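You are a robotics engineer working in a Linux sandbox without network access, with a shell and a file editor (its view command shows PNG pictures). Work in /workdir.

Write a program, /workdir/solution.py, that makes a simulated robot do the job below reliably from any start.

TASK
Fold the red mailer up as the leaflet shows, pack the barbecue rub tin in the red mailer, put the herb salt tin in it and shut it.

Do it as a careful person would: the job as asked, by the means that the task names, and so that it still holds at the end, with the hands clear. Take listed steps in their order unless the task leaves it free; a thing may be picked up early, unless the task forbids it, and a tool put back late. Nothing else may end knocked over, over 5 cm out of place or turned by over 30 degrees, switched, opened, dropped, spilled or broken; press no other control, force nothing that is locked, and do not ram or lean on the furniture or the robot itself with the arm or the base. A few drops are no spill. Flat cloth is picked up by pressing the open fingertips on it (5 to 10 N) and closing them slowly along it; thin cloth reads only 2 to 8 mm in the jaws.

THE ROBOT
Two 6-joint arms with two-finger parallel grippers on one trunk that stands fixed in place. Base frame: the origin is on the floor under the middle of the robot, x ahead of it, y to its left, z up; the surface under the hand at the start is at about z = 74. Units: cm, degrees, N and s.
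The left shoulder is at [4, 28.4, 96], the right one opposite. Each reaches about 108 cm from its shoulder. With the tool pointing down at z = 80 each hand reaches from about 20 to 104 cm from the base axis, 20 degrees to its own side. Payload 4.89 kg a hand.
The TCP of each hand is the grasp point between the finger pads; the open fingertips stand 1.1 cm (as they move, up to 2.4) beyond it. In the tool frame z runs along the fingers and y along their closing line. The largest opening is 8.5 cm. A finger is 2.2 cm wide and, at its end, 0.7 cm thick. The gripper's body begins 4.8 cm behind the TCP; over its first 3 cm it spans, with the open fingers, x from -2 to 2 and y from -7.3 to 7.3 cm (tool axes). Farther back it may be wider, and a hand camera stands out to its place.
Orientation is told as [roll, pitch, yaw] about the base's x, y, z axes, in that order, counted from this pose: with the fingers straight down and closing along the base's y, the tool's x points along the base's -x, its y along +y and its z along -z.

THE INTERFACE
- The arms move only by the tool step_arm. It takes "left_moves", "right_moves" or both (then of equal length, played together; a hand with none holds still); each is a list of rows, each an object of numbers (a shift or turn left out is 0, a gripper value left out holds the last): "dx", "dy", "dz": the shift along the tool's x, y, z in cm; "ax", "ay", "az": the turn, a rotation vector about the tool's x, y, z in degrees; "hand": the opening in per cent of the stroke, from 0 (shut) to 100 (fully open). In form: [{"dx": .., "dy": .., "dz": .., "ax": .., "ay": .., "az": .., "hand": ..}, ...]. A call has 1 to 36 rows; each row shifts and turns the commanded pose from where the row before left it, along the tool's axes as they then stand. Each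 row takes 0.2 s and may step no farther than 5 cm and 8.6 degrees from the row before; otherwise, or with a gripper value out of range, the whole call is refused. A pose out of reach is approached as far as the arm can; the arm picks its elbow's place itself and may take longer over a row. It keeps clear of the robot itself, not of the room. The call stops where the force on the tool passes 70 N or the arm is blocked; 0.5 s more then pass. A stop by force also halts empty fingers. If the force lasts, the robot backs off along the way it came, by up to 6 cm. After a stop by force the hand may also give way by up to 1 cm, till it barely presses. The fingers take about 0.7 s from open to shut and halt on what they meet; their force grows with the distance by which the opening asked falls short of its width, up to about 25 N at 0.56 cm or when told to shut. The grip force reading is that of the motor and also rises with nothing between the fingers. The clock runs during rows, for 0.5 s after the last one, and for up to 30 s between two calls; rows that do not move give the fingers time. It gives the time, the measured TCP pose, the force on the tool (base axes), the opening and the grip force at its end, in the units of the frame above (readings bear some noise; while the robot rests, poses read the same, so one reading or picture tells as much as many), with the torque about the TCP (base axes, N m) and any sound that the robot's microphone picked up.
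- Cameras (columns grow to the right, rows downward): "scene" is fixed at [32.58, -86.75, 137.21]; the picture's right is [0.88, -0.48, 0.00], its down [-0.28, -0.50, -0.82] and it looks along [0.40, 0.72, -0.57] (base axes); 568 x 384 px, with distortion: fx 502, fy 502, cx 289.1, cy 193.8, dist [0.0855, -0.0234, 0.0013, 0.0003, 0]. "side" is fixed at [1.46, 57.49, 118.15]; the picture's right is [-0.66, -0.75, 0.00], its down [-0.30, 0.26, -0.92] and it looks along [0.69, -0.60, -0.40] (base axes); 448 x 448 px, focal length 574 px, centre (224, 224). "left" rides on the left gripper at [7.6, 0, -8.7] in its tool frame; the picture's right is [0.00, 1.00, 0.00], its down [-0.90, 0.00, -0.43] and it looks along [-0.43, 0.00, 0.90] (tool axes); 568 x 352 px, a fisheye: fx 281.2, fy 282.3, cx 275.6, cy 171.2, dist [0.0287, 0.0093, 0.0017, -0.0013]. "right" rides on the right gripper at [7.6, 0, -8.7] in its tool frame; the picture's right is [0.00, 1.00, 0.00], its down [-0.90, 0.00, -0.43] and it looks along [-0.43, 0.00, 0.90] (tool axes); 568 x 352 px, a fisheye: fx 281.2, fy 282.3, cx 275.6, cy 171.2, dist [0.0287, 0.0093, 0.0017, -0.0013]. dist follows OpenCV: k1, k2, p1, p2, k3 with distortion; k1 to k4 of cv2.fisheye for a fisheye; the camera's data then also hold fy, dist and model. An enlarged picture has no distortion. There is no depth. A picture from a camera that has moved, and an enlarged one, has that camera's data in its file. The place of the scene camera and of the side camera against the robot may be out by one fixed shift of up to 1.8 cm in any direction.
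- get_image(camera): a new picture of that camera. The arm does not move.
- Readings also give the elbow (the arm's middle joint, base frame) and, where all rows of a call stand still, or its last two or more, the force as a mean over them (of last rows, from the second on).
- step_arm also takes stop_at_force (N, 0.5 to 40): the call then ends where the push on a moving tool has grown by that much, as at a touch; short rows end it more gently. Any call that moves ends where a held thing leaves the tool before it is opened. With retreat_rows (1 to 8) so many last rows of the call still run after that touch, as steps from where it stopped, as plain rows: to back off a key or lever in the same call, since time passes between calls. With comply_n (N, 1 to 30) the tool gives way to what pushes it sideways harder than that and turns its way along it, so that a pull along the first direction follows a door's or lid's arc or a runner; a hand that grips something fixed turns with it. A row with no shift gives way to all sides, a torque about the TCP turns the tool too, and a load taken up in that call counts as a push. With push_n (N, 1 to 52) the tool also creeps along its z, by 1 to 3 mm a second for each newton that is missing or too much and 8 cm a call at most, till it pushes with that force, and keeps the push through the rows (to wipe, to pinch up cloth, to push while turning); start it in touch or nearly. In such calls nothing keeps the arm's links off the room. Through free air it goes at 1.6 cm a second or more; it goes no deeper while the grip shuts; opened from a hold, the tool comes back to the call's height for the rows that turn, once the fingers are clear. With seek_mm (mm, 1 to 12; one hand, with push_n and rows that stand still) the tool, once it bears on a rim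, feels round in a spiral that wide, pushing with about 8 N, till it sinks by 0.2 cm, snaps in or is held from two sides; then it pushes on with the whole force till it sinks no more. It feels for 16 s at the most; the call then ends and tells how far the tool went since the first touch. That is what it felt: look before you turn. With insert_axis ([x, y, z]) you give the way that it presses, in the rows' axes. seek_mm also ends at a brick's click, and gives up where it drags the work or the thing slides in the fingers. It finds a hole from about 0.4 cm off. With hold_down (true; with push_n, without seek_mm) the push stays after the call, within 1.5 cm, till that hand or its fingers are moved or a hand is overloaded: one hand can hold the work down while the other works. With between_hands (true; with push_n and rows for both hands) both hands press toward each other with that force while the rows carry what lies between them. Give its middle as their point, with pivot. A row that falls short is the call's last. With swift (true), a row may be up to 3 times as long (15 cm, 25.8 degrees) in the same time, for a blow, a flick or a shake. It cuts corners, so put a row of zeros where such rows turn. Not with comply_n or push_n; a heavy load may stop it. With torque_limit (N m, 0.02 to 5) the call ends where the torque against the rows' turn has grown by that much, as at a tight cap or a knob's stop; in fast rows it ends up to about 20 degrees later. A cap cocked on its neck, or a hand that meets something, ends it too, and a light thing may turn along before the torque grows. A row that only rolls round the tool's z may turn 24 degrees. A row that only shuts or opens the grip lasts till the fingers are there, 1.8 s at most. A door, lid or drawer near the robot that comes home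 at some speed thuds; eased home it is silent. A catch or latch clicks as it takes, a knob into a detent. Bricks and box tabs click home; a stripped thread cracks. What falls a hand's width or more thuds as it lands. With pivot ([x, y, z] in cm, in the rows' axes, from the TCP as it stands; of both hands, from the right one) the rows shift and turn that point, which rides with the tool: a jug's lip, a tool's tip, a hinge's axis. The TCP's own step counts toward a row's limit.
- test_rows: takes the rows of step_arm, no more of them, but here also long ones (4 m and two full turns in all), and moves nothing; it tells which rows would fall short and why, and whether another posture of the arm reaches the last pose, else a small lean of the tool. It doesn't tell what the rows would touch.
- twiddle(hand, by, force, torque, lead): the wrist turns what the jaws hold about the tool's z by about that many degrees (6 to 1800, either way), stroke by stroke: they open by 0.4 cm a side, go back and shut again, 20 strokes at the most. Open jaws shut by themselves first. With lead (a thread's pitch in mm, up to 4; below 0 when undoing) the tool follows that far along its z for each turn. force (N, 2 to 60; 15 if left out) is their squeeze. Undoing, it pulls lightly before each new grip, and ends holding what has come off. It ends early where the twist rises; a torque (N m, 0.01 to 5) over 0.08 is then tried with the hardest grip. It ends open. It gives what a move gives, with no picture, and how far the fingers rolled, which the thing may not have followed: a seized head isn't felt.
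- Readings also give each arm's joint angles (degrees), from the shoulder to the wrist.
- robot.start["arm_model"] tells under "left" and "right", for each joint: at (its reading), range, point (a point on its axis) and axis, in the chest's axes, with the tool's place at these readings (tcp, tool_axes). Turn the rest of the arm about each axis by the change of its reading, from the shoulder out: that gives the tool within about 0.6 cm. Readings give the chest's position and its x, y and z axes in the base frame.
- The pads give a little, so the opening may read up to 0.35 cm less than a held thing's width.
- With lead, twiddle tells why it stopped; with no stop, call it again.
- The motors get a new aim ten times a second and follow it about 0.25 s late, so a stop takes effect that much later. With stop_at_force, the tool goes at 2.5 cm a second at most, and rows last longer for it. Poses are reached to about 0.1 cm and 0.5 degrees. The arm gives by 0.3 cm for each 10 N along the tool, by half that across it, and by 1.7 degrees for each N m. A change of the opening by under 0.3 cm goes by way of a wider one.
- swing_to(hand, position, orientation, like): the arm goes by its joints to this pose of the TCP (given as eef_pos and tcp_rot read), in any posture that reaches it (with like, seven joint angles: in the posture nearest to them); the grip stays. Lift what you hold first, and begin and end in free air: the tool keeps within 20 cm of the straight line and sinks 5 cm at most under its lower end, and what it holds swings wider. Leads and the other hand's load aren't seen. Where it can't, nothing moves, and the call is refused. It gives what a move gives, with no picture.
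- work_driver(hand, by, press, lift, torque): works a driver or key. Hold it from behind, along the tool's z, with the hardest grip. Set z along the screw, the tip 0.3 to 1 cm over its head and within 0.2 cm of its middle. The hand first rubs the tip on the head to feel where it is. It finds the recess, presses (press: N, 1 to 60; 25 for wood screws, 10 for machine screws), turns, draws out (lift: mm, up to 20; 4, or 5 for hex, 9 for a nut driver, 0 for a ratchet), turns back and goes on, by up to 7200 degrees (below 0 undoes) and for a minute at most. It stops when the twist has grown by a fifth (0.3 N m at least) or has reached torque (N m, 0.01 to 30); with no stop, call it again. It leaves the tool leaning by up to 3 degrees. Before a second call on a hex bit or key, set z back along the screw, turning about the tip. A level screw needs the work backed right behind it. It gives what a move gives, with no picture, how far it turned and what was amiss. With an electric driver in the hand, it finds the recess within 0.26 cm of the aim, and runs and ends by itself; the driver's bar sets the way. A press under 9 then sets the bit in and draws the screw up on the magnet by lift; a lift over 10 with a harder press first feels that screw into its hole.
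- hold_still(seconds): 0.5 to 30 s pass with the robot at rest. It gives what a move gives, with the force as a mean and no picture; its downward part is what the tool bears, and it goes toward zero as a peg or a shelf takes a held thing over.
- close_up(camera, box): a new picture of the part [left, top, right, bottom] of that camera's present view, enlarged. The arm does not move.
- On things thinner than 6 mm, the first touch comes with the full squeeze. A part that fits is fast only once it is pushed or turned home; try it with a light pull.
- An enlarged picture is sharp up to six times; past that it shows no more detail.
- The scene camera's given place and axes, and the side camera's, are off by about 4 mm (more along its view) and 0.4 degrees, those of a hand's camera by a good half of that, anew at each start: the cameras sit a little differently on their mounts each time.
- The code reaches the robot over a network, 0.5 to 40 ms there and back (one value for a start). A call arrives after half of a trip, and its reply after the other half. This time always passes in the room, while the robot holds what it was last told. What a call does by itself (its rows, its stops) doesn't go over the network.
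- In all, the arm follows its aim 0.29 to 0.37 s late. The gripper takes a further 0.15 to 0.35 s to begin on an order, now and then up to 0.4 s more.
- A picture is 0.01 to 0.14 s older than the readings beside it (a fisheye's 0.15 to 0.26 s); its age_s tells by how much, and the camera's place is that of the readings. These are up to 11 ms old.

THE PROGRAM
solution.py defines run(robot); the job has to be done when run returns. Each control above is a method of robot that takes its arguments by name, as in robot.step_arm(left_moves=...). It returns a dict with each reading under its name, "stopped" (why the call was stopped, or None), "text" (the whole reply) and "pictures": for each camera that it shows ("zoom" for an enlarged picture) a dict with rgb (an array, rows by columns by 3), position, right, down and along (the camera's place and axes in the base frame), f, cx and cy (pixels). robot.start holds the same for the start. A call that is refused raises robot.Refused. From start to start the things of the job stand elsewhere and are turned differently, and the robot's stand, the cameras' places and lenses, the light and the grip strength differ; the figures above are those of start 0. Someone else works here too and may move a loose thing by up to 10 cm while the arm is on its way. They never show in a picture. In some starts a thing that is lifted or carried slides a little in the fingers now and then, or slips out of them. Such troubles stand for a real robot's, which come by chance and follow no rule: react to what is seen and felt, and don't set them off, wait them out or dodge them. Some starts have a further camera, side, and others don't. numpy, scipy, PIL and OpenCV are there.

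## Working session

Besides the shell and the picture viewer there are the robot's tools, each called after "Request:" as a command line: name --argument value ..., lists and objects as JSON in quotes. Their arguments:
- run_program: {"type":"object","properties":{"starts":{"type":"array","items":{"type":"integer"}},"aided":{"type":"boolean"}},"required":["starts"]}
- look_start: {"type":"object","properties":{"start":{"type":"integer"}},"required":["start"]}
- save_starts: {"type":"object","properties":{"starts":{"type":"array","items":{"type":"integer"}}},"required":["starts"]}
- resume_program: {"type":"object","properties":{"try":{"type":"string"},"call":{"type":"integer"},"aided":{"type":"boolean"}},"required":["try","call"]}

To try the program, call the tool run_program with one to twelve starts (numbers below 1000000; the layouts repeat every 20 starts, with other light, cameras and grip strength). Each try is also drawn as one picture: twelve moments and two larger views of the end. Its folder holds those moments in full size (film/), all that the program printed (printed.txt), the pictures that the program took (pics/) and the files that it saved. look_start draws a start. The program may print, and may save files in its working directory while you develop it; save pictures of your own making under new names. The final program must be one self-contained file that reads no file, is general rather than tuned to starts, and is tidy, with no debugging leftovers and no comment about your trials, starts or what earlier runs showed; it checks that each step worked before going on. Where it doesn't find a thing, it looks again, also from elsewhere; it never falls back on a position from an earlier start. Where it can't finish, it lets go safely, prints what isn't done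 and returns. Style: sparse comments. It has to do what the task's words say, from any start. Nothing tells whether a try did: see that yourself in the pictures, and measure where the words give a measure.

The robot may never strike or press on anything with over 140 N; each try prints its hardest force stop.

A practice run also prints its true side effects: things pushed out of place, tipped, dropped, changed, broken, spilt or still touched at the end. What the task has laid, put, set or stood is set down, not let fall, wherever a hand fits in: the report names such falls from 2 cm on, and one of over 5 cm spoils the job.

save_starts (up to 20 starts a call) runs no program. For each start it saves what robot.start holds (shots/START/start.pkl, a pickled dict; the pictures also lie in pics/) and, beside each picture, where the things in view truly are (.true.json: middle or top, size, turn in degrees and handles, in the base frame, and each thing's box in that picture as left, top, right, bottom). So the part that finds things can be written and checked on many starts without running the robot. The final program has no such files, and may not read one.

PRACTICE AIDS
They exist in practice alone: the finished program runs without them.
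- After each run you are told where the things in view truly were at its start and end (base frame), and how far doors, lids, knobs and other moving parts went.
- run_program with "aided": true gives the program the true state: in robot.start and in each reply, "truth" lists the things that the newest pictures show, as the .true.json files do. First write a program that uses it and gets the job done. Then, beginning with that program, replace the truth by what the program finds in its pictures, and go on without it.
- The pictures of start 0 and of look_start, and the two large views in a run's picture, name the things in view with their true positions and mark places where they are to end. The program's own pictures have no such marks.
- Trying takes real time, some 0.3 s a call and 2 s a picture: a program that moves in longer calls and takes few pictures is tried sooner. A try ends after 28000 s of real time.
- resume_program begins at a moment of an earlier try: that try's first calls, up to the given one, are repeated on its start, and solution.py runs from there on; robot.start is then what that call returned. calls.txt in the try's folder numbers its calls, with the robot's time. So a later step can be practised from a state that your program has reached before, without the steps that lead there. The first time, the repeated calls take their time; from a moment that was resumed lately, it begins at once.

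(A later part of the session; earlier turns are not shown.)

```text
truly, at the end (base frame, cm): red mailer middle [59.4, 0.3, 74.1], turned -91.0 degrees; barbecue rub tin middle [59.5, 5.8, 75.2], turned 180.0 degrees; red mailer inside top [59.8, 0.3, 74.3], turned -91.0 degrees; herb salt tin middle [59.6, -2.2, 75.2], turned 179.0 degrees; red mailer left wall top middle [59.6, 10.4, 80.5], turned to 88.5 degrees (shut 90.0, open 0.0); red mailer right wall top middle [59.1, -9.7, 80.5], turned to 87.1 degrees (shut 90.0, open 0.0); red mailer left outer wall middle [59.6, 10.7, 77.3], turned to 89.6 degrees (shut 90.0, open 0.0); red mailer right outer wall middle [59.1, -10.0, 77.3], turned to 89.6 degrees (shut 90.0, open 0.0); red mailer right back ear middle [62.2, -9.7, 77.1], turned to 89.5 degrees (shut 90.0, open 0.0); red mailer left back ear middle [62.7, 10.3, 77.1], turned to 89.5 degrees (shut 90.0, open 0.0); red mailer left lid wing middle [59.6, 9.6, 78.1], turned to 89.0 degrees (shut 90.0, open 0.0); red mailer right lid wing middle [59.2, -8.9, 78.1], turned to 89.0 degrees (shut 90.0, open 0.0); red mailer left inner wall middle [59.6, 10.0, 77.4], turned to 90.9 degrees (shut 90.0, open 0.0); red mailer right inner wall middle [59.2, -9.3, 77.4], turned to 92.3 degrees (shut 90.0, open 0.0); red mailer left front ear middle [56.4, 10.4, 77.2], turned to 89.5 degrees (shut 90.0, open 0.0); red mailer right front ear middle [55.9, -9.6, 77.2], turned to 89.5 degrees (shut 90.0, open 0.0)
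truly, parts that move: red mailer right inner wall turns from 90 (shut) to 0 (open) degrees: 0 at the start, 0 to 109.7 on the way, 92.3 at the end; red mailer left inner wall turns from 90 (shut) to 0 (open) degrees: 0 at the start, 0 to 110.2 on the way, 90.9 at the end; red mailer left wall top turns from 90 (shut) to 0 (open) degrees: 0 at the start, 0 to 99.4 on the way, 88.5 at the end; red mailer right wall top turns from 90 (shut) to 0 (open) degrees: 0 at the start, 0 to 99.3 on the way, 87.1 at the end; red mailer left front ear turns from 90 (shut) to 0 (open) degrees: -0 at the start, -52.5 to 152.8 on the way, 89.5 at the end; red mailer left outer wall turns from 90 (shut) to 0 (open) degrees: -0 at the start, -0.1 to 90.4 on the way, 89.6 at the end; red mailer right back ear turns from 90 (shut) to 0 (open) degrees: 0 at the start, -19.7 to 152.8 on the way, 89.5 at the end; red mailer right outer wall turns from 90 (shut) to 0 (open) degrees: -0 at the start, -0.1 to 90.4 on the way, 89.6 at the end
Both tins are packed and the mailer is shut.

start 7010: the program ran to its end; ended at 627 s after 301 calls; force stops 0; side effects: none; picture: runs/044_start7010/film.png
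truly, at the start (base frame, cm): red mailer middle [58.4, -8.4, 74.1], turned -122.0 degrees; barbecue rub tin middle [65.7, 18.8, 74.9], turned 114.0 degrees; red mailer inside top [58.7, -8.7, 74.3], turned -122.0 degrees; herb salt tin middle [60.6, -45.6, 74.9], turned 155.0 degrees; red mailer right inner wall middle [47.6, -25.8, 74.1], turned to 0.0 degrees (shut 90.0, open 0.0); red mailer right wall top middle [49.4, -22.9, 74.1], turned to 0.0 degrees (shut 90.0, open 0.0); red mailer left front ear middle [57.7, 6.7, 74.1], turned to -0.0 degrees (shut 90.0, open 0.0); red mailer left inner wall middle [69.2, 8.9, 74.1], turned to 0.0 degrees (shut 90.0, open 0.0); red mailer right back ear middle [59.1, -23.6, 74.1], turned to 0.0 degrees (shut 90.0, open 0.0); red mailer left wall top middle [67.4, 6.0, 74.1], turned to 0.0 degrees (shut 90.0, open 0.0); red mailer right lid wing middle [67.1, -27.5, 74.1], turned to 0.0 degrees (shut 90.0, open 0.0); red mailer right outer wall middle [51.3, -19.9, 74.1], turned to -0.0 degrees (shut 90.0, open 0.0); red mailer left outer wall middle [65.5, 3.0, 74.1], turned to -0.0 degrees (shut 90.0, open 0.0); red mailer left back ear middle [72.4, -2.4, 74.1], turned to 0.0 degrees (shut 90.0, open 0.0); red mailer right front ear middle [44.4, -14.5, 74.1], turned to -0.0 degrees (shut 90.0, open 0.0); red mailer front wall middle [51.0, -3.8, 74.1], turned to 0.0 degrees (shut 90.0, open 0.0)
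truly, at the end (base frame, cm): red mailer middle [58.0, -0.2, 74.1], turned -91.0 degrees; barbecue rub tin middle [57.6, 5.3, 75.2], turned 180.0 degrees; red mailer inside top [58.4, -0.2, 74.3], turned -91.0 degrees; herb salt tin middle [57.9, -2.8, 75.2], turned -180.0 degrees; red mailer left wall top middle [58.2, 9.8, 80.5], turned to 88.4 degrees (shut 90.0, open 0.0); red mailer right wall top middle [57.8, -10.2, 80.5], turned to 85.5 degrees (shut 90.0, open 0.0); red mailer left outer wall middle [58.2, 10.2, 77.3], turned to 89.6 degrees (shut 90.0, open 0.0); red mailer left back ear middle [61.2, 9.8, 77.1], turned to 89.5 degrees (shut 90.0, open 0.0); red mailer left lid wing middle [58.2, 9.0, 77.9], turned to 89.0 degrees (shut 90.0, open 0.0); red mailer left inner wall middle [58.2, 9.4, 77.4], turned to 91.0 degrees (shut 90.0, open 0.0); red mailer right outer wall middle [57.8, -10.5, 77.3], turned to 89.6 degrees (shut 90.0, open 0.0); red mailer right back ear middle [60.9, -10.3, 77.1], turned to 89.5 degrees (shut 90.0, open 0.0); red mailer left front ear middle [54.9, 9.9, 77.2], turned to 89.5 degrees (shut 90.0, open 0.0); red mailer right lid wing middle [57.9, -9.4, 77.9], turned to 89.0 degrees (shut 90.0, open 0.0); red mailer right inner wall middle [57.8, -9.8, 77.4], turned to 93.9 degrees (shut 90.0, open 0.0); red mailer right front ear middle [54.6, -10.1, 77.2], turned to 89.5 degrees (shut 90.0, open 0.0)
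truly, parts that move: red mailer right inner wall turns from 90 (shut) to 0 (open) degrees: 0 at the start, 0 to 110.6 on the way, 93.9 at the end; red mailer right wall top turns from 90 (shut) to 0 (open) degrees: 0 at the start, 0 to 99.4 on the way, 85.5 at the end; red mailer left front ear turns from 90 (shut) to 0 (open) degrees: -0 at the start, -56.9 to 152.6 on the way, 89.5 at the end; red mailer left inner wall turns from 90 (shut) to 0 (open) degrees: 0 at the start, 0 to 109.8 on the way, 91 at the end; red mailer right back ear turns from 90 (shut) to 0 (open) degrees: 0 at the start, -16 to 151.4 on the way, 89.5 at the end; red mailer left wall top turns from 90 (shut) to 0 (open) degrees: 0 at the start, 0 to 99.3 on the way, 88.4 at the end; red mailer right lid wing turns from 90 (shut) to 0 (open) degrees: 0 at the start, -0.3 to 149.8 on the way, 89 at the end; red mailer right outer wall turns from 90 (shut) to 0 (open) degrees: -0 at the start, -0.1 to 90.4 on the way, 89.6 at the end
Both tins are packed and the mailer is shut.

start 8012: the program ran to its end; ended at 603 s after 294 calls; force stops 0; side effects: none; picture: runs/044_start8012/film.png
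truly, at the start (base frame, cm): red mailer middle [64.1, 4.4, 74.1], turned -28.0 degrees; barbecue rub tin middle [55.7, 38.9, 74.9], turned -158.0 degrees; red mailer inside top [64.3, 4.7, 74.3], turned -28.0 degrees; herb salt tin middle [64.3, -36.7, 74.9], turned 96.0 degrees; red mailer front wall middle [60.0, -3.4, 74.1], turned to 0.0 degrees (shut 90.0, open 0.0); red mailer left lid wing middle [62.2, 25.2, 74.1], turned to 0.0 degrees (shut 90.0, open 0.0); red mailer right front ear middle [71.1, -9.2, 74.1], turned to -0.0 degrees (shut 90.0, open 0.0); red mailer left front ear middle [49.0, 2.6, 74.1], turned to -0.0 degrees (shut 90.0, open 0.0); red mailer tuck flap middle [76.2, 27.1, 74.1], turned to -0.0 degrees (shut 90.0, open 0.0); red mailer left back ear middle [57.2, 17.9, 74.1], turned to 0.0 degrees (shut 90.0, open 0.0); red mailer lid middle [72.3, 19.8, 74.1], turned to -0.0 degrees (shut 90.0, open 0.0); red mailer right outer wall middle [76.0, -2.0, 74.1], turned to -0.0 degrees (shut 90.0, open 0.0); red mailer left outer wall middle [52.2, 10.7, 74.1], turned to -0.0 degrees (shut 90.0, open 0.0); red mailer back wall middle [68.3, 12.2, 74.1], turned to -0.0 degrees (shut 90.0, open 0.0); red mailer right wall top middle [79.1, -3.6, 74.1], turned to 0.0 degrees (shut 90.0, open 0.0); red mailer left wall top middle [49.1, 12.4, 74.1], turned to -0.0 degrees (shut 90.0, open 0.0)
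truly, at the end (base frame, cm): red mailer middle [56.9, -0.8, 74.1], turned -91.0 degrees; barbecue rub tin middle [56.6, 4.5, 75.2], turned 180.0 degrees; red mailer inside top [57.3, -0.8, 74.3], turned -91.0 degrees; herb salt tin middle [56.4, -3.5, 75.2], turned 179.0 degrees; red mailer left wall top middle [57.1, 9.2, 80.5], turned to 90.3 degrees (shut 90.0, open 0.0); red mailer right wall top middle [56.7, -10.8, 80.5], turned to 86.4 degrees (shut 90.0, open 0.0); red mailer left outer wall middle [57.2, 9.5, 77.3], turned to 89.6 degrees (shut 90.0, open 0.0); red mailer right outer wall middle [56.7, -11.2, 77.3], turned to 89.6 degrees (shut 90.0, open 0.0); red mailer right back ear middle [59.8, -10.9, 77.1], turned to 89.5 degrees (shut 90.0, open 0.0); red mailer left back ear middle [60.2, 9.1, 77.1], turned to 89.5 degrees (shut 90.0, open 0.0); red mailer left lid wing middle [57.2, 8.4, 78.0], turned to 89.0 degrees (shut 90.0, open 0.0); red mailer right lid wing middle [56.8, -10.1, 78.0], turned to 89.0 degrees (shut 90.0, open 0.0); red mailer left inner wall middle [57.1, 8.8, 77.3], turned to 89.0 degrees (shut 90.0, open 0.0); red mailer right inner wall middle [56.7, -10.5, 77.4], turned to 93.0 degrees (shut 90.0, open 0.0); red mailer left front ear middle [53.9, 9.3, 77.2], turned to 89.5 degrees (shut 90.0, open 0.0); red mailer right front ear middle [53.5, -10.8, 77.2], turned to 89.5 degrees (shut 90.0, open 0.0)
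truly, parts that move: red mailer front wall turns from 90 (shut) to 0 (open) degrees: 0 at the start, 0 to 150.3 on the way, 88.8 at the end; red mailer left lid wing turns from 90 (shut) to 0 (open) degrees: 0 at the start, 0 to 148.1 on the way, 89 at the end; red mailer right front ear turns from 90 (shut) to 0 (open) degrees: -0 at the start, -41.8 to 152.8 on the way, 89.5 at the end; red mailer left front ear turns from 90 (shut) to 0 (open) degrees: -0 at the start, -41.8 to 153.1 on the way, 89.5 at the end; red mailer tuck flap turns from 90 (shut) to 0 (open) degrees: -0 at the start, -26.5 to 108.5 on the way, 89.5 at the end; red mailer left back ear turns from 90 (shut) to 0 (open) degrees: 0 at the start, -17.6 to 151 on the way, 89.5 at the end; red mailer lid turns from 90 (shut) to 0 (open) degrees: -0 at the start, -47.2 to 90.1 on the way, 90.1 at the end; red mailer right outer wall turns from 90 (shut) to 0 (open) degrees: -0 at the start, -0.1 to 90.4 on the way, 89.6 at the end
Both tins are packed and the mailer is shut.

start 9013: the program ran to its end; ended at 705 s after 354 calls; force stops 0; side effects: none; picture: runs/044_start9013/film.png
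truly, at the start (base frame, cm): red mailer middle [62.6, -5.7, 74.1], turned -28.0 degrees; barbecue rub tin middle [62.9, 39.2, 74.9], turned -59.0 degrees; red mailer inside top [62.8, -5.4, 74.3], turned -28.0 degrees; herb salt tin middle [64.2, -31.7, 74.9], turned 95.0 degrees; red mailer front wall middle [58.4, -13.5, 74.1], turned to 0.0 degrees (shut 90.0, open 0.0); red mailer left lid wing middle [60.7, 15.1, 74.1], turned to 0.0 degrees (shut 90.0, open 0.0); red mailer left back ear middle [55.7, 7.8, 74.1], turned to 0.0 degrees (shut 90.0, open 0.0); red mailer left front ear middle [47.5, -7.5, 74.1], turned to -0.0 degrees (shut 90.0, open 0.0); red mailer right front ear middle [69.5, -19.3, 74.1], turned to -0.0 degrees (shut 90.0, open 0.0); red mailer left inner wall middle [44.6, 3.9, 74.1], turned to 0.0 degrees (shut 90.0, open 0.0); red mailer left wall top middle [47.6, 2.3, 74.1], turned to -0.0 degrees (shut 90.0, open 0.0); red mailer left outer wall middle [50.7, 0.6, 74.1], turned to -0.0 degrees (shut 90.0, open 0.0); red mailer lid middle [70.8, 9.6, 74.1], turned to -0.0 degrees (shut 90.0, open 0.0); red mailer back wall middle [66.8, 2.0, 74.1], turned to -0.0 degrees (shut 90.0, open 0.0); red mailer tuck flap middle [74.8, 16.9, 74.1], turned to -0.0 degrees (shut 90.0, open 0.0); red mailer right outer wall middle [74.5, -12.1, 74.1], turned to -0.0 degrees (shut 90.0, open 0.0)
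truly, at the end (base frame, cm): red mailer middle [57.1, 0.2, 74.1], turned -91.0 degrees; barbecue rub tin middle [57.3, 5.7, 75.2], turned 0.0 degrees; red mailer inside top [57.5, 0.2, 74.3], turned -91.0 degrees; herb salt tin middle [57.1, -2.1, 75.2], turned 179.0 degrees; red mailer left wall top middle [57.3, 10.2, 80.5], turned to 89.1 degrees (shut 90.0, open 0.0); red mailer right wall top middle [56.9, -9.8, 80.4], turned to 92.6 degrees (shut 90.0, open 0.0); red mailer left outer wall middle [57.3, 10.5, 77.3], turned to 89.6 degrees (shut 90.0, open 0.0); red mailer right outer wall middle [56.9, -10.2, 77.3], turned to 89.6 degrees (shut 90.0, open 0.0); red mailer right back ear middle [60.0, -9.9, 77.1], turned to 89.5 degrees (shut 90.0, open 0.0); red mailer left back ear middle [60.3, 10.1, 77.1], turned to 89.5 degrees (shut 90.0, open 0.0); red mailer left lid wing middle [57.3, 9.4, 78.0], turned to 89.0 degrees (shut 90.0, open 0.0); red mailer left inner wall middle [57.3, 9.8, 77.4], turned to 90.3 degrees (shut 90.0, open 0.0); red mailer right lid wing middle [57.0, -9.0, 78.0], turned to 89.0 degrees (shut 90.0, open 0.0); red mailer right inner wall middle [56.9, -9.4, 77.3], turned to 86.8 degrees (shut 90.0, open 0.0); red mailer left front ear middle [54.0, 10.3, 77.2], turned to 89.5 degrees (shut 90.0, open 0.0); red mailer right front ear middle [53.7, -9.8, 77.2], turned to 89.5 degrees (shut 90.0, open 0.0)
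truly, parts that move: red mailer front wall turns from 90 (shut) to 0 (open) degrees: 0 at the start, 0 to 148.7 on the way, 88.2 at the end; red mailer left lid wing turns from 90 (shut) to 0 (open) degrees: 0 at the start, -0.1 to 148.7 on the way, 89 at the end; red mailer left back ear turns from 90 (shut) to 0 (open) degrees: 0 at the start, -17 to 151.5 on the way, 89.5 at the end; red mailer left front ear turns from 90 (shut) to 0 (open) degrees: -0 at the start, -35.4 to 152.4 on the way, 89.5 at the end; red mailer right front ear turns from 90 (shut) to 0 (open) degrees: -0 at the start, -35.4 to 153.6 on the way, 89.5 at the end; red mailer left inner wall turns from 90 (shut) to 0 (open) degrees: 0 at the start, 0 to 108.9 on the way, 90.3 at the end; red mailer left wall top turns from 90 (shut) to 0 (open) degrees: -0 at the start, -0 to 99.4 on the way, 89.1 at the end; red mailer left outer wall turns from 90 (shut) to 0 (open) degrees: -0 at the start, -0.1 to 90.4 on the way, 89.6 at the end
Both tins are packed and the mailer is shut.

start 10016: the program ran to its end; ended at 613 s after 302 calls; force stops 0; side effects: none; picture: runs/044_start10016/film.png
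truly, at the start (base frame, cm): red mailer middle [61.2, -2.6, 74.1], turned -12.0 degrees; barbecue rub tin middle [54.3, 35.2, 74.9], turned -110.0 degrees; red mailer inside top [61.3, -2.2, 74.3], turned -12.0 degrees; herb salt tin middle [48.7, -37.8, 74.9], turned -135.0 degrees; red mailer right front ear middle [71.5, -13.7, 74.1], turned to -0.0 degrees (shut 90.0, open 0.0); mailer leaflet middle [95.4, -42.8, 87.3], turned -88.0 degrees; red mailer tuck flap middle [66.8, 22.6, 74.1], turned to -0.0 degrees (shut 90.0, open 0.0); red mailer front wall middle [59.3, -11.1, 74.1], turned to 0.0 degrees (shut 90.0, open 0.0); red mailer right wall top middle [77.8, -6.2, 74.1], turned to 0.0 degrees (shut 90.0, open 0.0); red mailer right outer wall middle [74.4, -5.5, 74.1], turned to -0.0 degrees (shut 90.0, open 0.0); red mailer right inner wall middle [81.1, -7.0, 74.1], turned to 0.0 degrees (shut 90.0, open 0.0); red mailer lid middle [65.0, 14.5, 74.1], turned to -0.0 degrees (shut 90.0, open 0.0); red mailer left lid wing middle [53.7, 17.0, 74.1], turned to 0.0 degrees (shut 90.0, open 0.0); red mailer right lid wing middle [76.2, 12.0, 74.1], turned to 0.0 degrees (shut 90.0, open 0.0); red mailer back wall middle [63.1, 6.1, 74.1], turned to -0.0 degrees (shut 90.0, open 0.0); red mailer left back ear middle [50.9, 8.6, 74.1], turned to 0.0 degrees (shut 90.0, open 0.0)
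truly, at the end (base frame, cm): red mailer middle [58.2, -0.1, 74.1], turned -91.0 degrees; barbecue rub tin middle [59.1, 5.3, 75.2], turned 180.0 degrees; red mailer inside top [58.6, -0.2, 74.3], turned -91.0 degrees; herb salt tin middle [58.4, -2.8, 75.2], turned 179.0 degrees; red mailer left wall top middle [58.3, 9.9, 80.5], turned to 89.0 degrees (shut 90.0, open 0.0); red mailer right wall top middle [58.0, -10.2, 80.5], turned to 85.6 degrees (shut 90.0, open 0.0); red mailer left outer wall middle [58.3, 10.2, 77.3], turned to 89.6 degrees (shut 90.0, open 0.0); red mailer left back ear middle [61.5, 9.8, 77.2], turned to 89.5 degrees (shut 90.0, open 0.0); red mailer right outer wall middle [58.0, -10.5, 77.3], turned to 89.6 degrees (shut 90.0, open 0.0); red mailer left lid wing middle [58.5, 9.1, 78.0], turned to 89.0 degrees (shut 90.0, open 0.0); red mailer left inner wall middle [58.3, 9.5, 77.4], turned to 90.3 degrees (shut 90.0, open 0.0); red mailer right back ear middle [61.1, -10.2, 77.2], turned to 89.5 degrees (shut 90.0, open 0.0); red mailer right lid wing middle [58.1, -9.4, 78.0], turned to 89.0 degrees (shut 90.0, open 0.0); red mailer left front ear middle [55.1, 9.9, 77.2], turned to 89.5 degrees (shut 90.0, open 0.0); red mailer right inner wall middle [58.0, -9.8, 77.4], turned to 93.7 degrees (shut 90.0, open 0.0); red mailer right front ear middle [54.7, -10.1, 77.2], turned to 89.5 degrees (shut 90.0, open 0.0)
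truly, parts that move: red mailer right front ear turns from 90 (shut) to 0 (open) degrees: -0 at the start, -52.6 to 152 on the way, 89.5 at the end; red mailer tuck flap turns from 90 (shut) to 0 (open) degrees: -0 at the start, -23.3 to 104.2 on the way, 88.4 at the end; red mailer front wall turns from 90 (shut) to 0 (open) degrees: 0 at the start, 0 to 153.2 on the way, 88.2 at the end; red mailer right wall top turns from 90 (shut) to 0 (open) degrees: 0 at the start, 0 to 99.3 on the way, 85.6 at the end; red mailer right outer wall turns from 90 (shut) to 0 (open) degrees: -0 at the start, -0.1 to 90.4 on the way, 89.6 at the end; red mailer right inner wall turns from 90 (shut) to 0 (open) degrees: 0 at the start, 0 to 105.8 on the way, 93.7 at the end; red mailer lid turns from 90 (shut) to 0 (open) degrees: -0 at the start, -49.5 to 91.1 on the way, 91.1 at the end; red mailer left lid wing turns from 90 (shut) to 0 (open) degrees: 0 at the start, 0 to 146.5 on the way, 89 at the end
Both tins are packed and the mailer is shut.

start 11018: the program ran to its end; ended at 619 s after 305 calls; force stops 0; side effects: none; picture: runs/044_start11018/film.png
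truly, at the start (base frame, cm): red mailer middle [62.6, 5.1, 74.1], turned 158.0 degrees; barbecue rub tin middle [60.4, 24.0, 74.9], turned 8.0 degrees; red mailer inside top [62.4, 4.7, 74.3], turned 158.0 degrees; herb salt tin middle [49.2, -45.3, 74.9], turned 98.0 degrees; red mailer right front ear middle [54.3, 17.9, 74.1], turned to -0.0 degrees (shut 90.0, open 0.0); red mailer right wall top middle [46.9, 11.6, 74.1], turned to 0.0 degrees (shut 90.0, open 0.0); red mailer right outer wall middle [50.1, 10.2, 74.1], turned to -0.0 degrees (shut 90.0, open 0.0); red mailer right inner wall middle [43.7, 12.9, 74.1], turned to 0.0 degrees (shut 90.0, open 0.0); red mailer front wall middle [65.9, 13.2, 74.1], turned to 0.0 degrees (shut 90.0, open 0.0); mailer leaflet middle [92.1, -32.9, 87.3], turned -96.0 degrees; red mailer right back ear middle [47.7, 1.8, 74.1], turned to 0.0 degrees (shut 90.0, open 0.0); red mailer left front ear middle [77.4, 8.4, 74.1], turned to -0.0 degrees (shut 90.0, open 0.0); red mailer back wall middle [59.2, -3.1, 74.1], turned to -0.0 degrees (shut 90.0, open 0.0); red mailer left lid wing middle [66.6, -15.4, 74.1], turned to 0.0 degrees (shut 90.0, open 0.0); red mailer tuck flap middle [52.8, -18.7, 74.1], turned to -0.0 degrees (shut 90.0, open 0.0); red mailer left outer wall middle [75.1, 0.0, 74.1], turned to -0.0 degrees (shut 90.0, open 0.0)
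truly, at the end (base frame, cm): red mailer middle [58.0, 0.0, 74.1], turned -90.0 degrees; barbecue rub tin middle [58.3, 5.6, 75.2], turned 1.0 degrees; red mailer inside top [58.4, 0.0, 74.3], turned -90.0 degrees; herb salt tin middle [58.8, -2.2, 75.2], turned 0.0 degrees; red mailer left wall top middle [58.0, 10.0, 80.5], turned to 84.3 degrees (shut 90.0, open 0.0); red mailer right wall top middle [58.0, -10.0, 80.4], turned to 92.5 degrees (shut 90.0, open 0.0); red mailer left outer wall middle [58.0, 10.4, 77.3], turned to 89.6 degrees (shut 90.0, open 0.0); red mailer right outer wall middle [58.0, -10.3, 77.3], turned to 89.6 degrees (shut 90.0, open 0.0); red mailer left back ear middle [61.0, 10.0, 77.1], turned to 89.5 degrees (shut 90.0, open 0.0); red mailer right back ear middle [61.1, -10.0, 77.1], turned to 89.5 degrees (shut 90.0, open 0.0); red mailer left lid wing middle [58.0, 9.3, 78.1], turned to 89.0 degrees (shut 90.0, open 0.0); red mailer right lid wing middle [58.0, -9.2, 78.1], turned to 89.0 degrees (shut 90.0, open 0.0); red mailer left inner wall middle [58.0, 9.7, 77.4], turned to 95.0 degrees (shut 90.0, open 0.0); red mailer right inner wall middle [58.0, -9.6, 77.3], turned to 86.8 degrees (shut 90.0, open 0.0); red mailer left front ear middle [54.7, 10.0, 77.2], turned to 89.5 degrees (shut 90.0, open 0.0); red mailer right front ear middle [54.8, -10.0, 77.2], turned to 89.5 degrees (shut 90.0, open 0.0)
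truly, parts that move: red mailer right front ear turns from 90 (shut) to 0 (open) degrees: -0 at the start, -50 to 151.4 on the way, 89.5 at the end; red mailer right wall top turns from 90 (shut) to 0 (open) degrees: 0 at the start, 0 to 99.1 on the way, 92.5 at the end; red mailer right outer wall turns from 90 (shut) to 0 (open) degrees: -0 at the start, -0.1 to 90.4 on the way, 89.6 at the end; red mailer right inner wall turns from 90 (shut) to 0 (open) degrees: 0 at the start, 0 to 109.9 on the way, 86.8 at the end; red mailer front wall turns from 90 (shut) to 0 (open) degrees: 0 at the start, 0 to 152.5 on the way, 88.4 at the end; red mailer right back ear turns from 90 (shut) to 0 (open) degrees: 0 at the start, -20.3 to 152.2 on the way, 89.5 at the end; red mailer left front ear turns from 90 (shut) to 0 (open) degrees: -0 at the start, -50 to 152.2 on the way, 89.5 at the end; red mailer back wall turns from 90 (shut) to 0 (open) degrees: -0 at the start, -0 to 143.8 on the way, 91.2 at the end
Both tins are packed and the mailer is shut.

start 12019: the program ran to its end; ended at 677 s after 334 calls; force stops 1, the hardest at 70 N; side effects: none; picture: runs/044_start12019/film.png
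truly, at the start (base frame, cm): red mailer middle [76.3, -1.4, 74.1], turned 168.0 degrees; barbecue rub tin middle [80.9, 21.3, 74.9], turned 43.0 degrees; red mailer inside top [76.2, -1.8, 74.3], turned 168.0 degrees; herb salt tin middle [69.8, -41.1, 74.9], turned 72.0 degrees; red mailer tuck flap middle [70.9, -26.6, 74.1], turned to -0.0 degrees (shut 90.0, open 0.0); red mailer right lid wing middle [61.4, -16.1, 74.1], turned to 0.0 degrees (shut 90.0, open 0.0); red mailer right front ear middle [65.9, 9.7, 74.1], turned to -0.0 degrees (shut 90.0, open 0.0); red mailer lid middle [72.6, -18.5, 74.1], turned to -0.0 degrees (shut 90.0, open 0.0); red mailer right wall top middle [59.7, 2.2, 74.1], turned to 0.0 degrees (shut 90.0, open 0.0); red mailer right outer wall middle [63.1, 1.4, 74.1], turned to -0.0 degrees (shut 90.0, open 0.0); red mailer right back ear middle [62.3, -7.3, 74.1], turned to 0.0 degrees (shut 90.0, open 0.0); red mailer right inner wall middle [56.3, 2.9, 74.1], turned to 0.0 degrees (shut 90.0, open 0.0); red mailer back wall middle [74.5, -10.0, 74.1], turned to -0.0 degrees (shut 90.0, open 0.0); red mailer front wall middle [78.1, 7.2, 74.1], turned to 0.0 degrees (shut 90.0, open 0.0); red mailer left lid wing middle [83.9, -20.9, 74.1], turned to 0.0 degrees (shut 90.0, open 0.0); red mailer left back ear middle [86.7, -12.5, 74.1], turned to 0.0 degrees (shut 90.0, open 0.0)
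truly, at the end (base frame, cm): red mailer middle [60.7, -0.2, 74.1], turned -94.0 degrees; barbecue rub tin middle [60.9, 5.3, 75.2], turned -3.0 degrees; red mailer inside top [61.1, -0.2, 74.3], turned -94.0 degrees; herb salt tin middle [60.6, -2.7, 75.2], turned -4.0 degrees; red mailer left wall top middle [61.3, 9.8, 80.5], turned to 89.2 degrees (shut 90.0, open 0.0); red mailer right wall top middle [60.1, -10.2, 80.5], turned to 85.6 degrees (shut 90.0, open 0.0); red mailer left outer wall middle [61.4, 10.2, 77.3], turned to 89.6 degrees (shut 90.0, open 0.0); red mailer left back ear middle [64.4, 9.6, 77.1], turned to 89.5 degrees (shut 90.0, open 0.0); red mailer right back ear middle [63.2, -10.3, 77.1], turned to 89.5 degrees (shut 90.0, open 0.0); red mailer left lid wing middle [61.3, 9.1, 78.0], turned to 89.0 degrees (shut 90.0, open 0.0); red mailer right outer wall middle [60.1, -10.5, 77.3], turned to 89.6 degrees (shut 90.0, open 0.0); red mailer left inner wall middle [61.3, 9.5, 77.4], turned to 90.1 degrees (shut 90.0, open 0.0); red mailer left front ear middle [58.1, 10.0, 77.2], turned to 89.5 degrees (shut 90.0, open 0.0); red mailer right lid wing middle [60.2, -9.4, 78.0], turned to 89.0 degrees (shut 90.0, open 0.0); red mailer right inner wall middle [60.1, -9.8, 77.4], turned to 93.8 degrees (shut 90.0, open 0.0); red mailer right front ear middle [56.9, -10.0, 77.2], turned to 89.5 degrees (shut 90.0, open 0.0)
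truly, parts that move: red mailer tuck flap turns from 90 (shut) to 0 (open) degrees: -0 at the start, -30.1 to 114.7 on the way, 89.1 at the end; red mailer right lid wing turns from 90 (shut) to 0 (open) degrees: 0 at the start, -0.2 to 147 on the way, 89 at the end; red mailer right front ear turns from 90 (shut) to 0 (open) degrees: -0 at the start, -53.6 to 152.4 on the way, 89.5 at the end; red mailer lid turns from 90 (shut) to 0 (open) degrees: -0 at the start, -47.4 to 90.5 on the way, 90.5 at the end; red mailer right wall top turns from 90 (shut) to 0 (open) degrees: 0 at the start, 0 to 99.5 on the way, 85.6 at the end; red mailer right outer wall turns from 90 (shut) to 0 (open) degrees: -0 at the start, -0.1 to 90.4 on the way, 89.6 at the end; red mailer right back ear turns from 90 (shut) to 0 (open) degrees: 0 at the start, -19.4 to 150.6 on the way, 89.5 at the end; red mailer right inner wall turns from 90 (shut) to 0 (open) degrees: 0 at the start, 0 to 110 on the way, 93.8 at the end
Both tins are packed and the mailer is shut.
```

```bash
cd /workdir; md5sum solution.py dev/final_a.py; ls runs | grep '^044' ; for d in runs/044_*; do echo "== $d"; cat $d/printed.txt | tail -8; grep -ic "left the tool" $d/calls.txt; done
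```

```text
ea630d77c6269d000b1163658be8dfca  solution.py
ea630d77c6269d000b1163658be8dfca  dev/final_a.py
044_start10016
044_start1002
044_start11018
044_start12019
044_start2003
044_start3004
044_start4005
044_start5007
044_start6009
044_start7010
044_start8012
044_start9013
== runs/044_start10016
Both tins are packed and the mailer is shut.
0
== runs/044_start1002
Both tins are packed and the mailer is shut.
0
== runs/044_start11018
Both tins are packed and the mailer is shut.
0
== runs/044_start12019
Both tins are packed and the mailer is shut.
0
== runs/044_start2003
Both tins are packed and the mailer is shut.
0
== runs/044_start3004
Both tins are packed and the mailer is shut.
0
== runs/044_start4005
Both tins are packed and the mailer is shut.
0
== runs/044_start5007
Both tins are packed and the mailer is shut.
0
== runs/044_start6009
Both tins are packed and the mailer is shut.
0
== runs/044_start7010
Both tins are packed and the mailer is shut.
0
== runs/044_start8012
Both tins are packed and the mailer is shut.
0
== runs/044_start9013
Both tins are packed and the mailer is shut.
0
```

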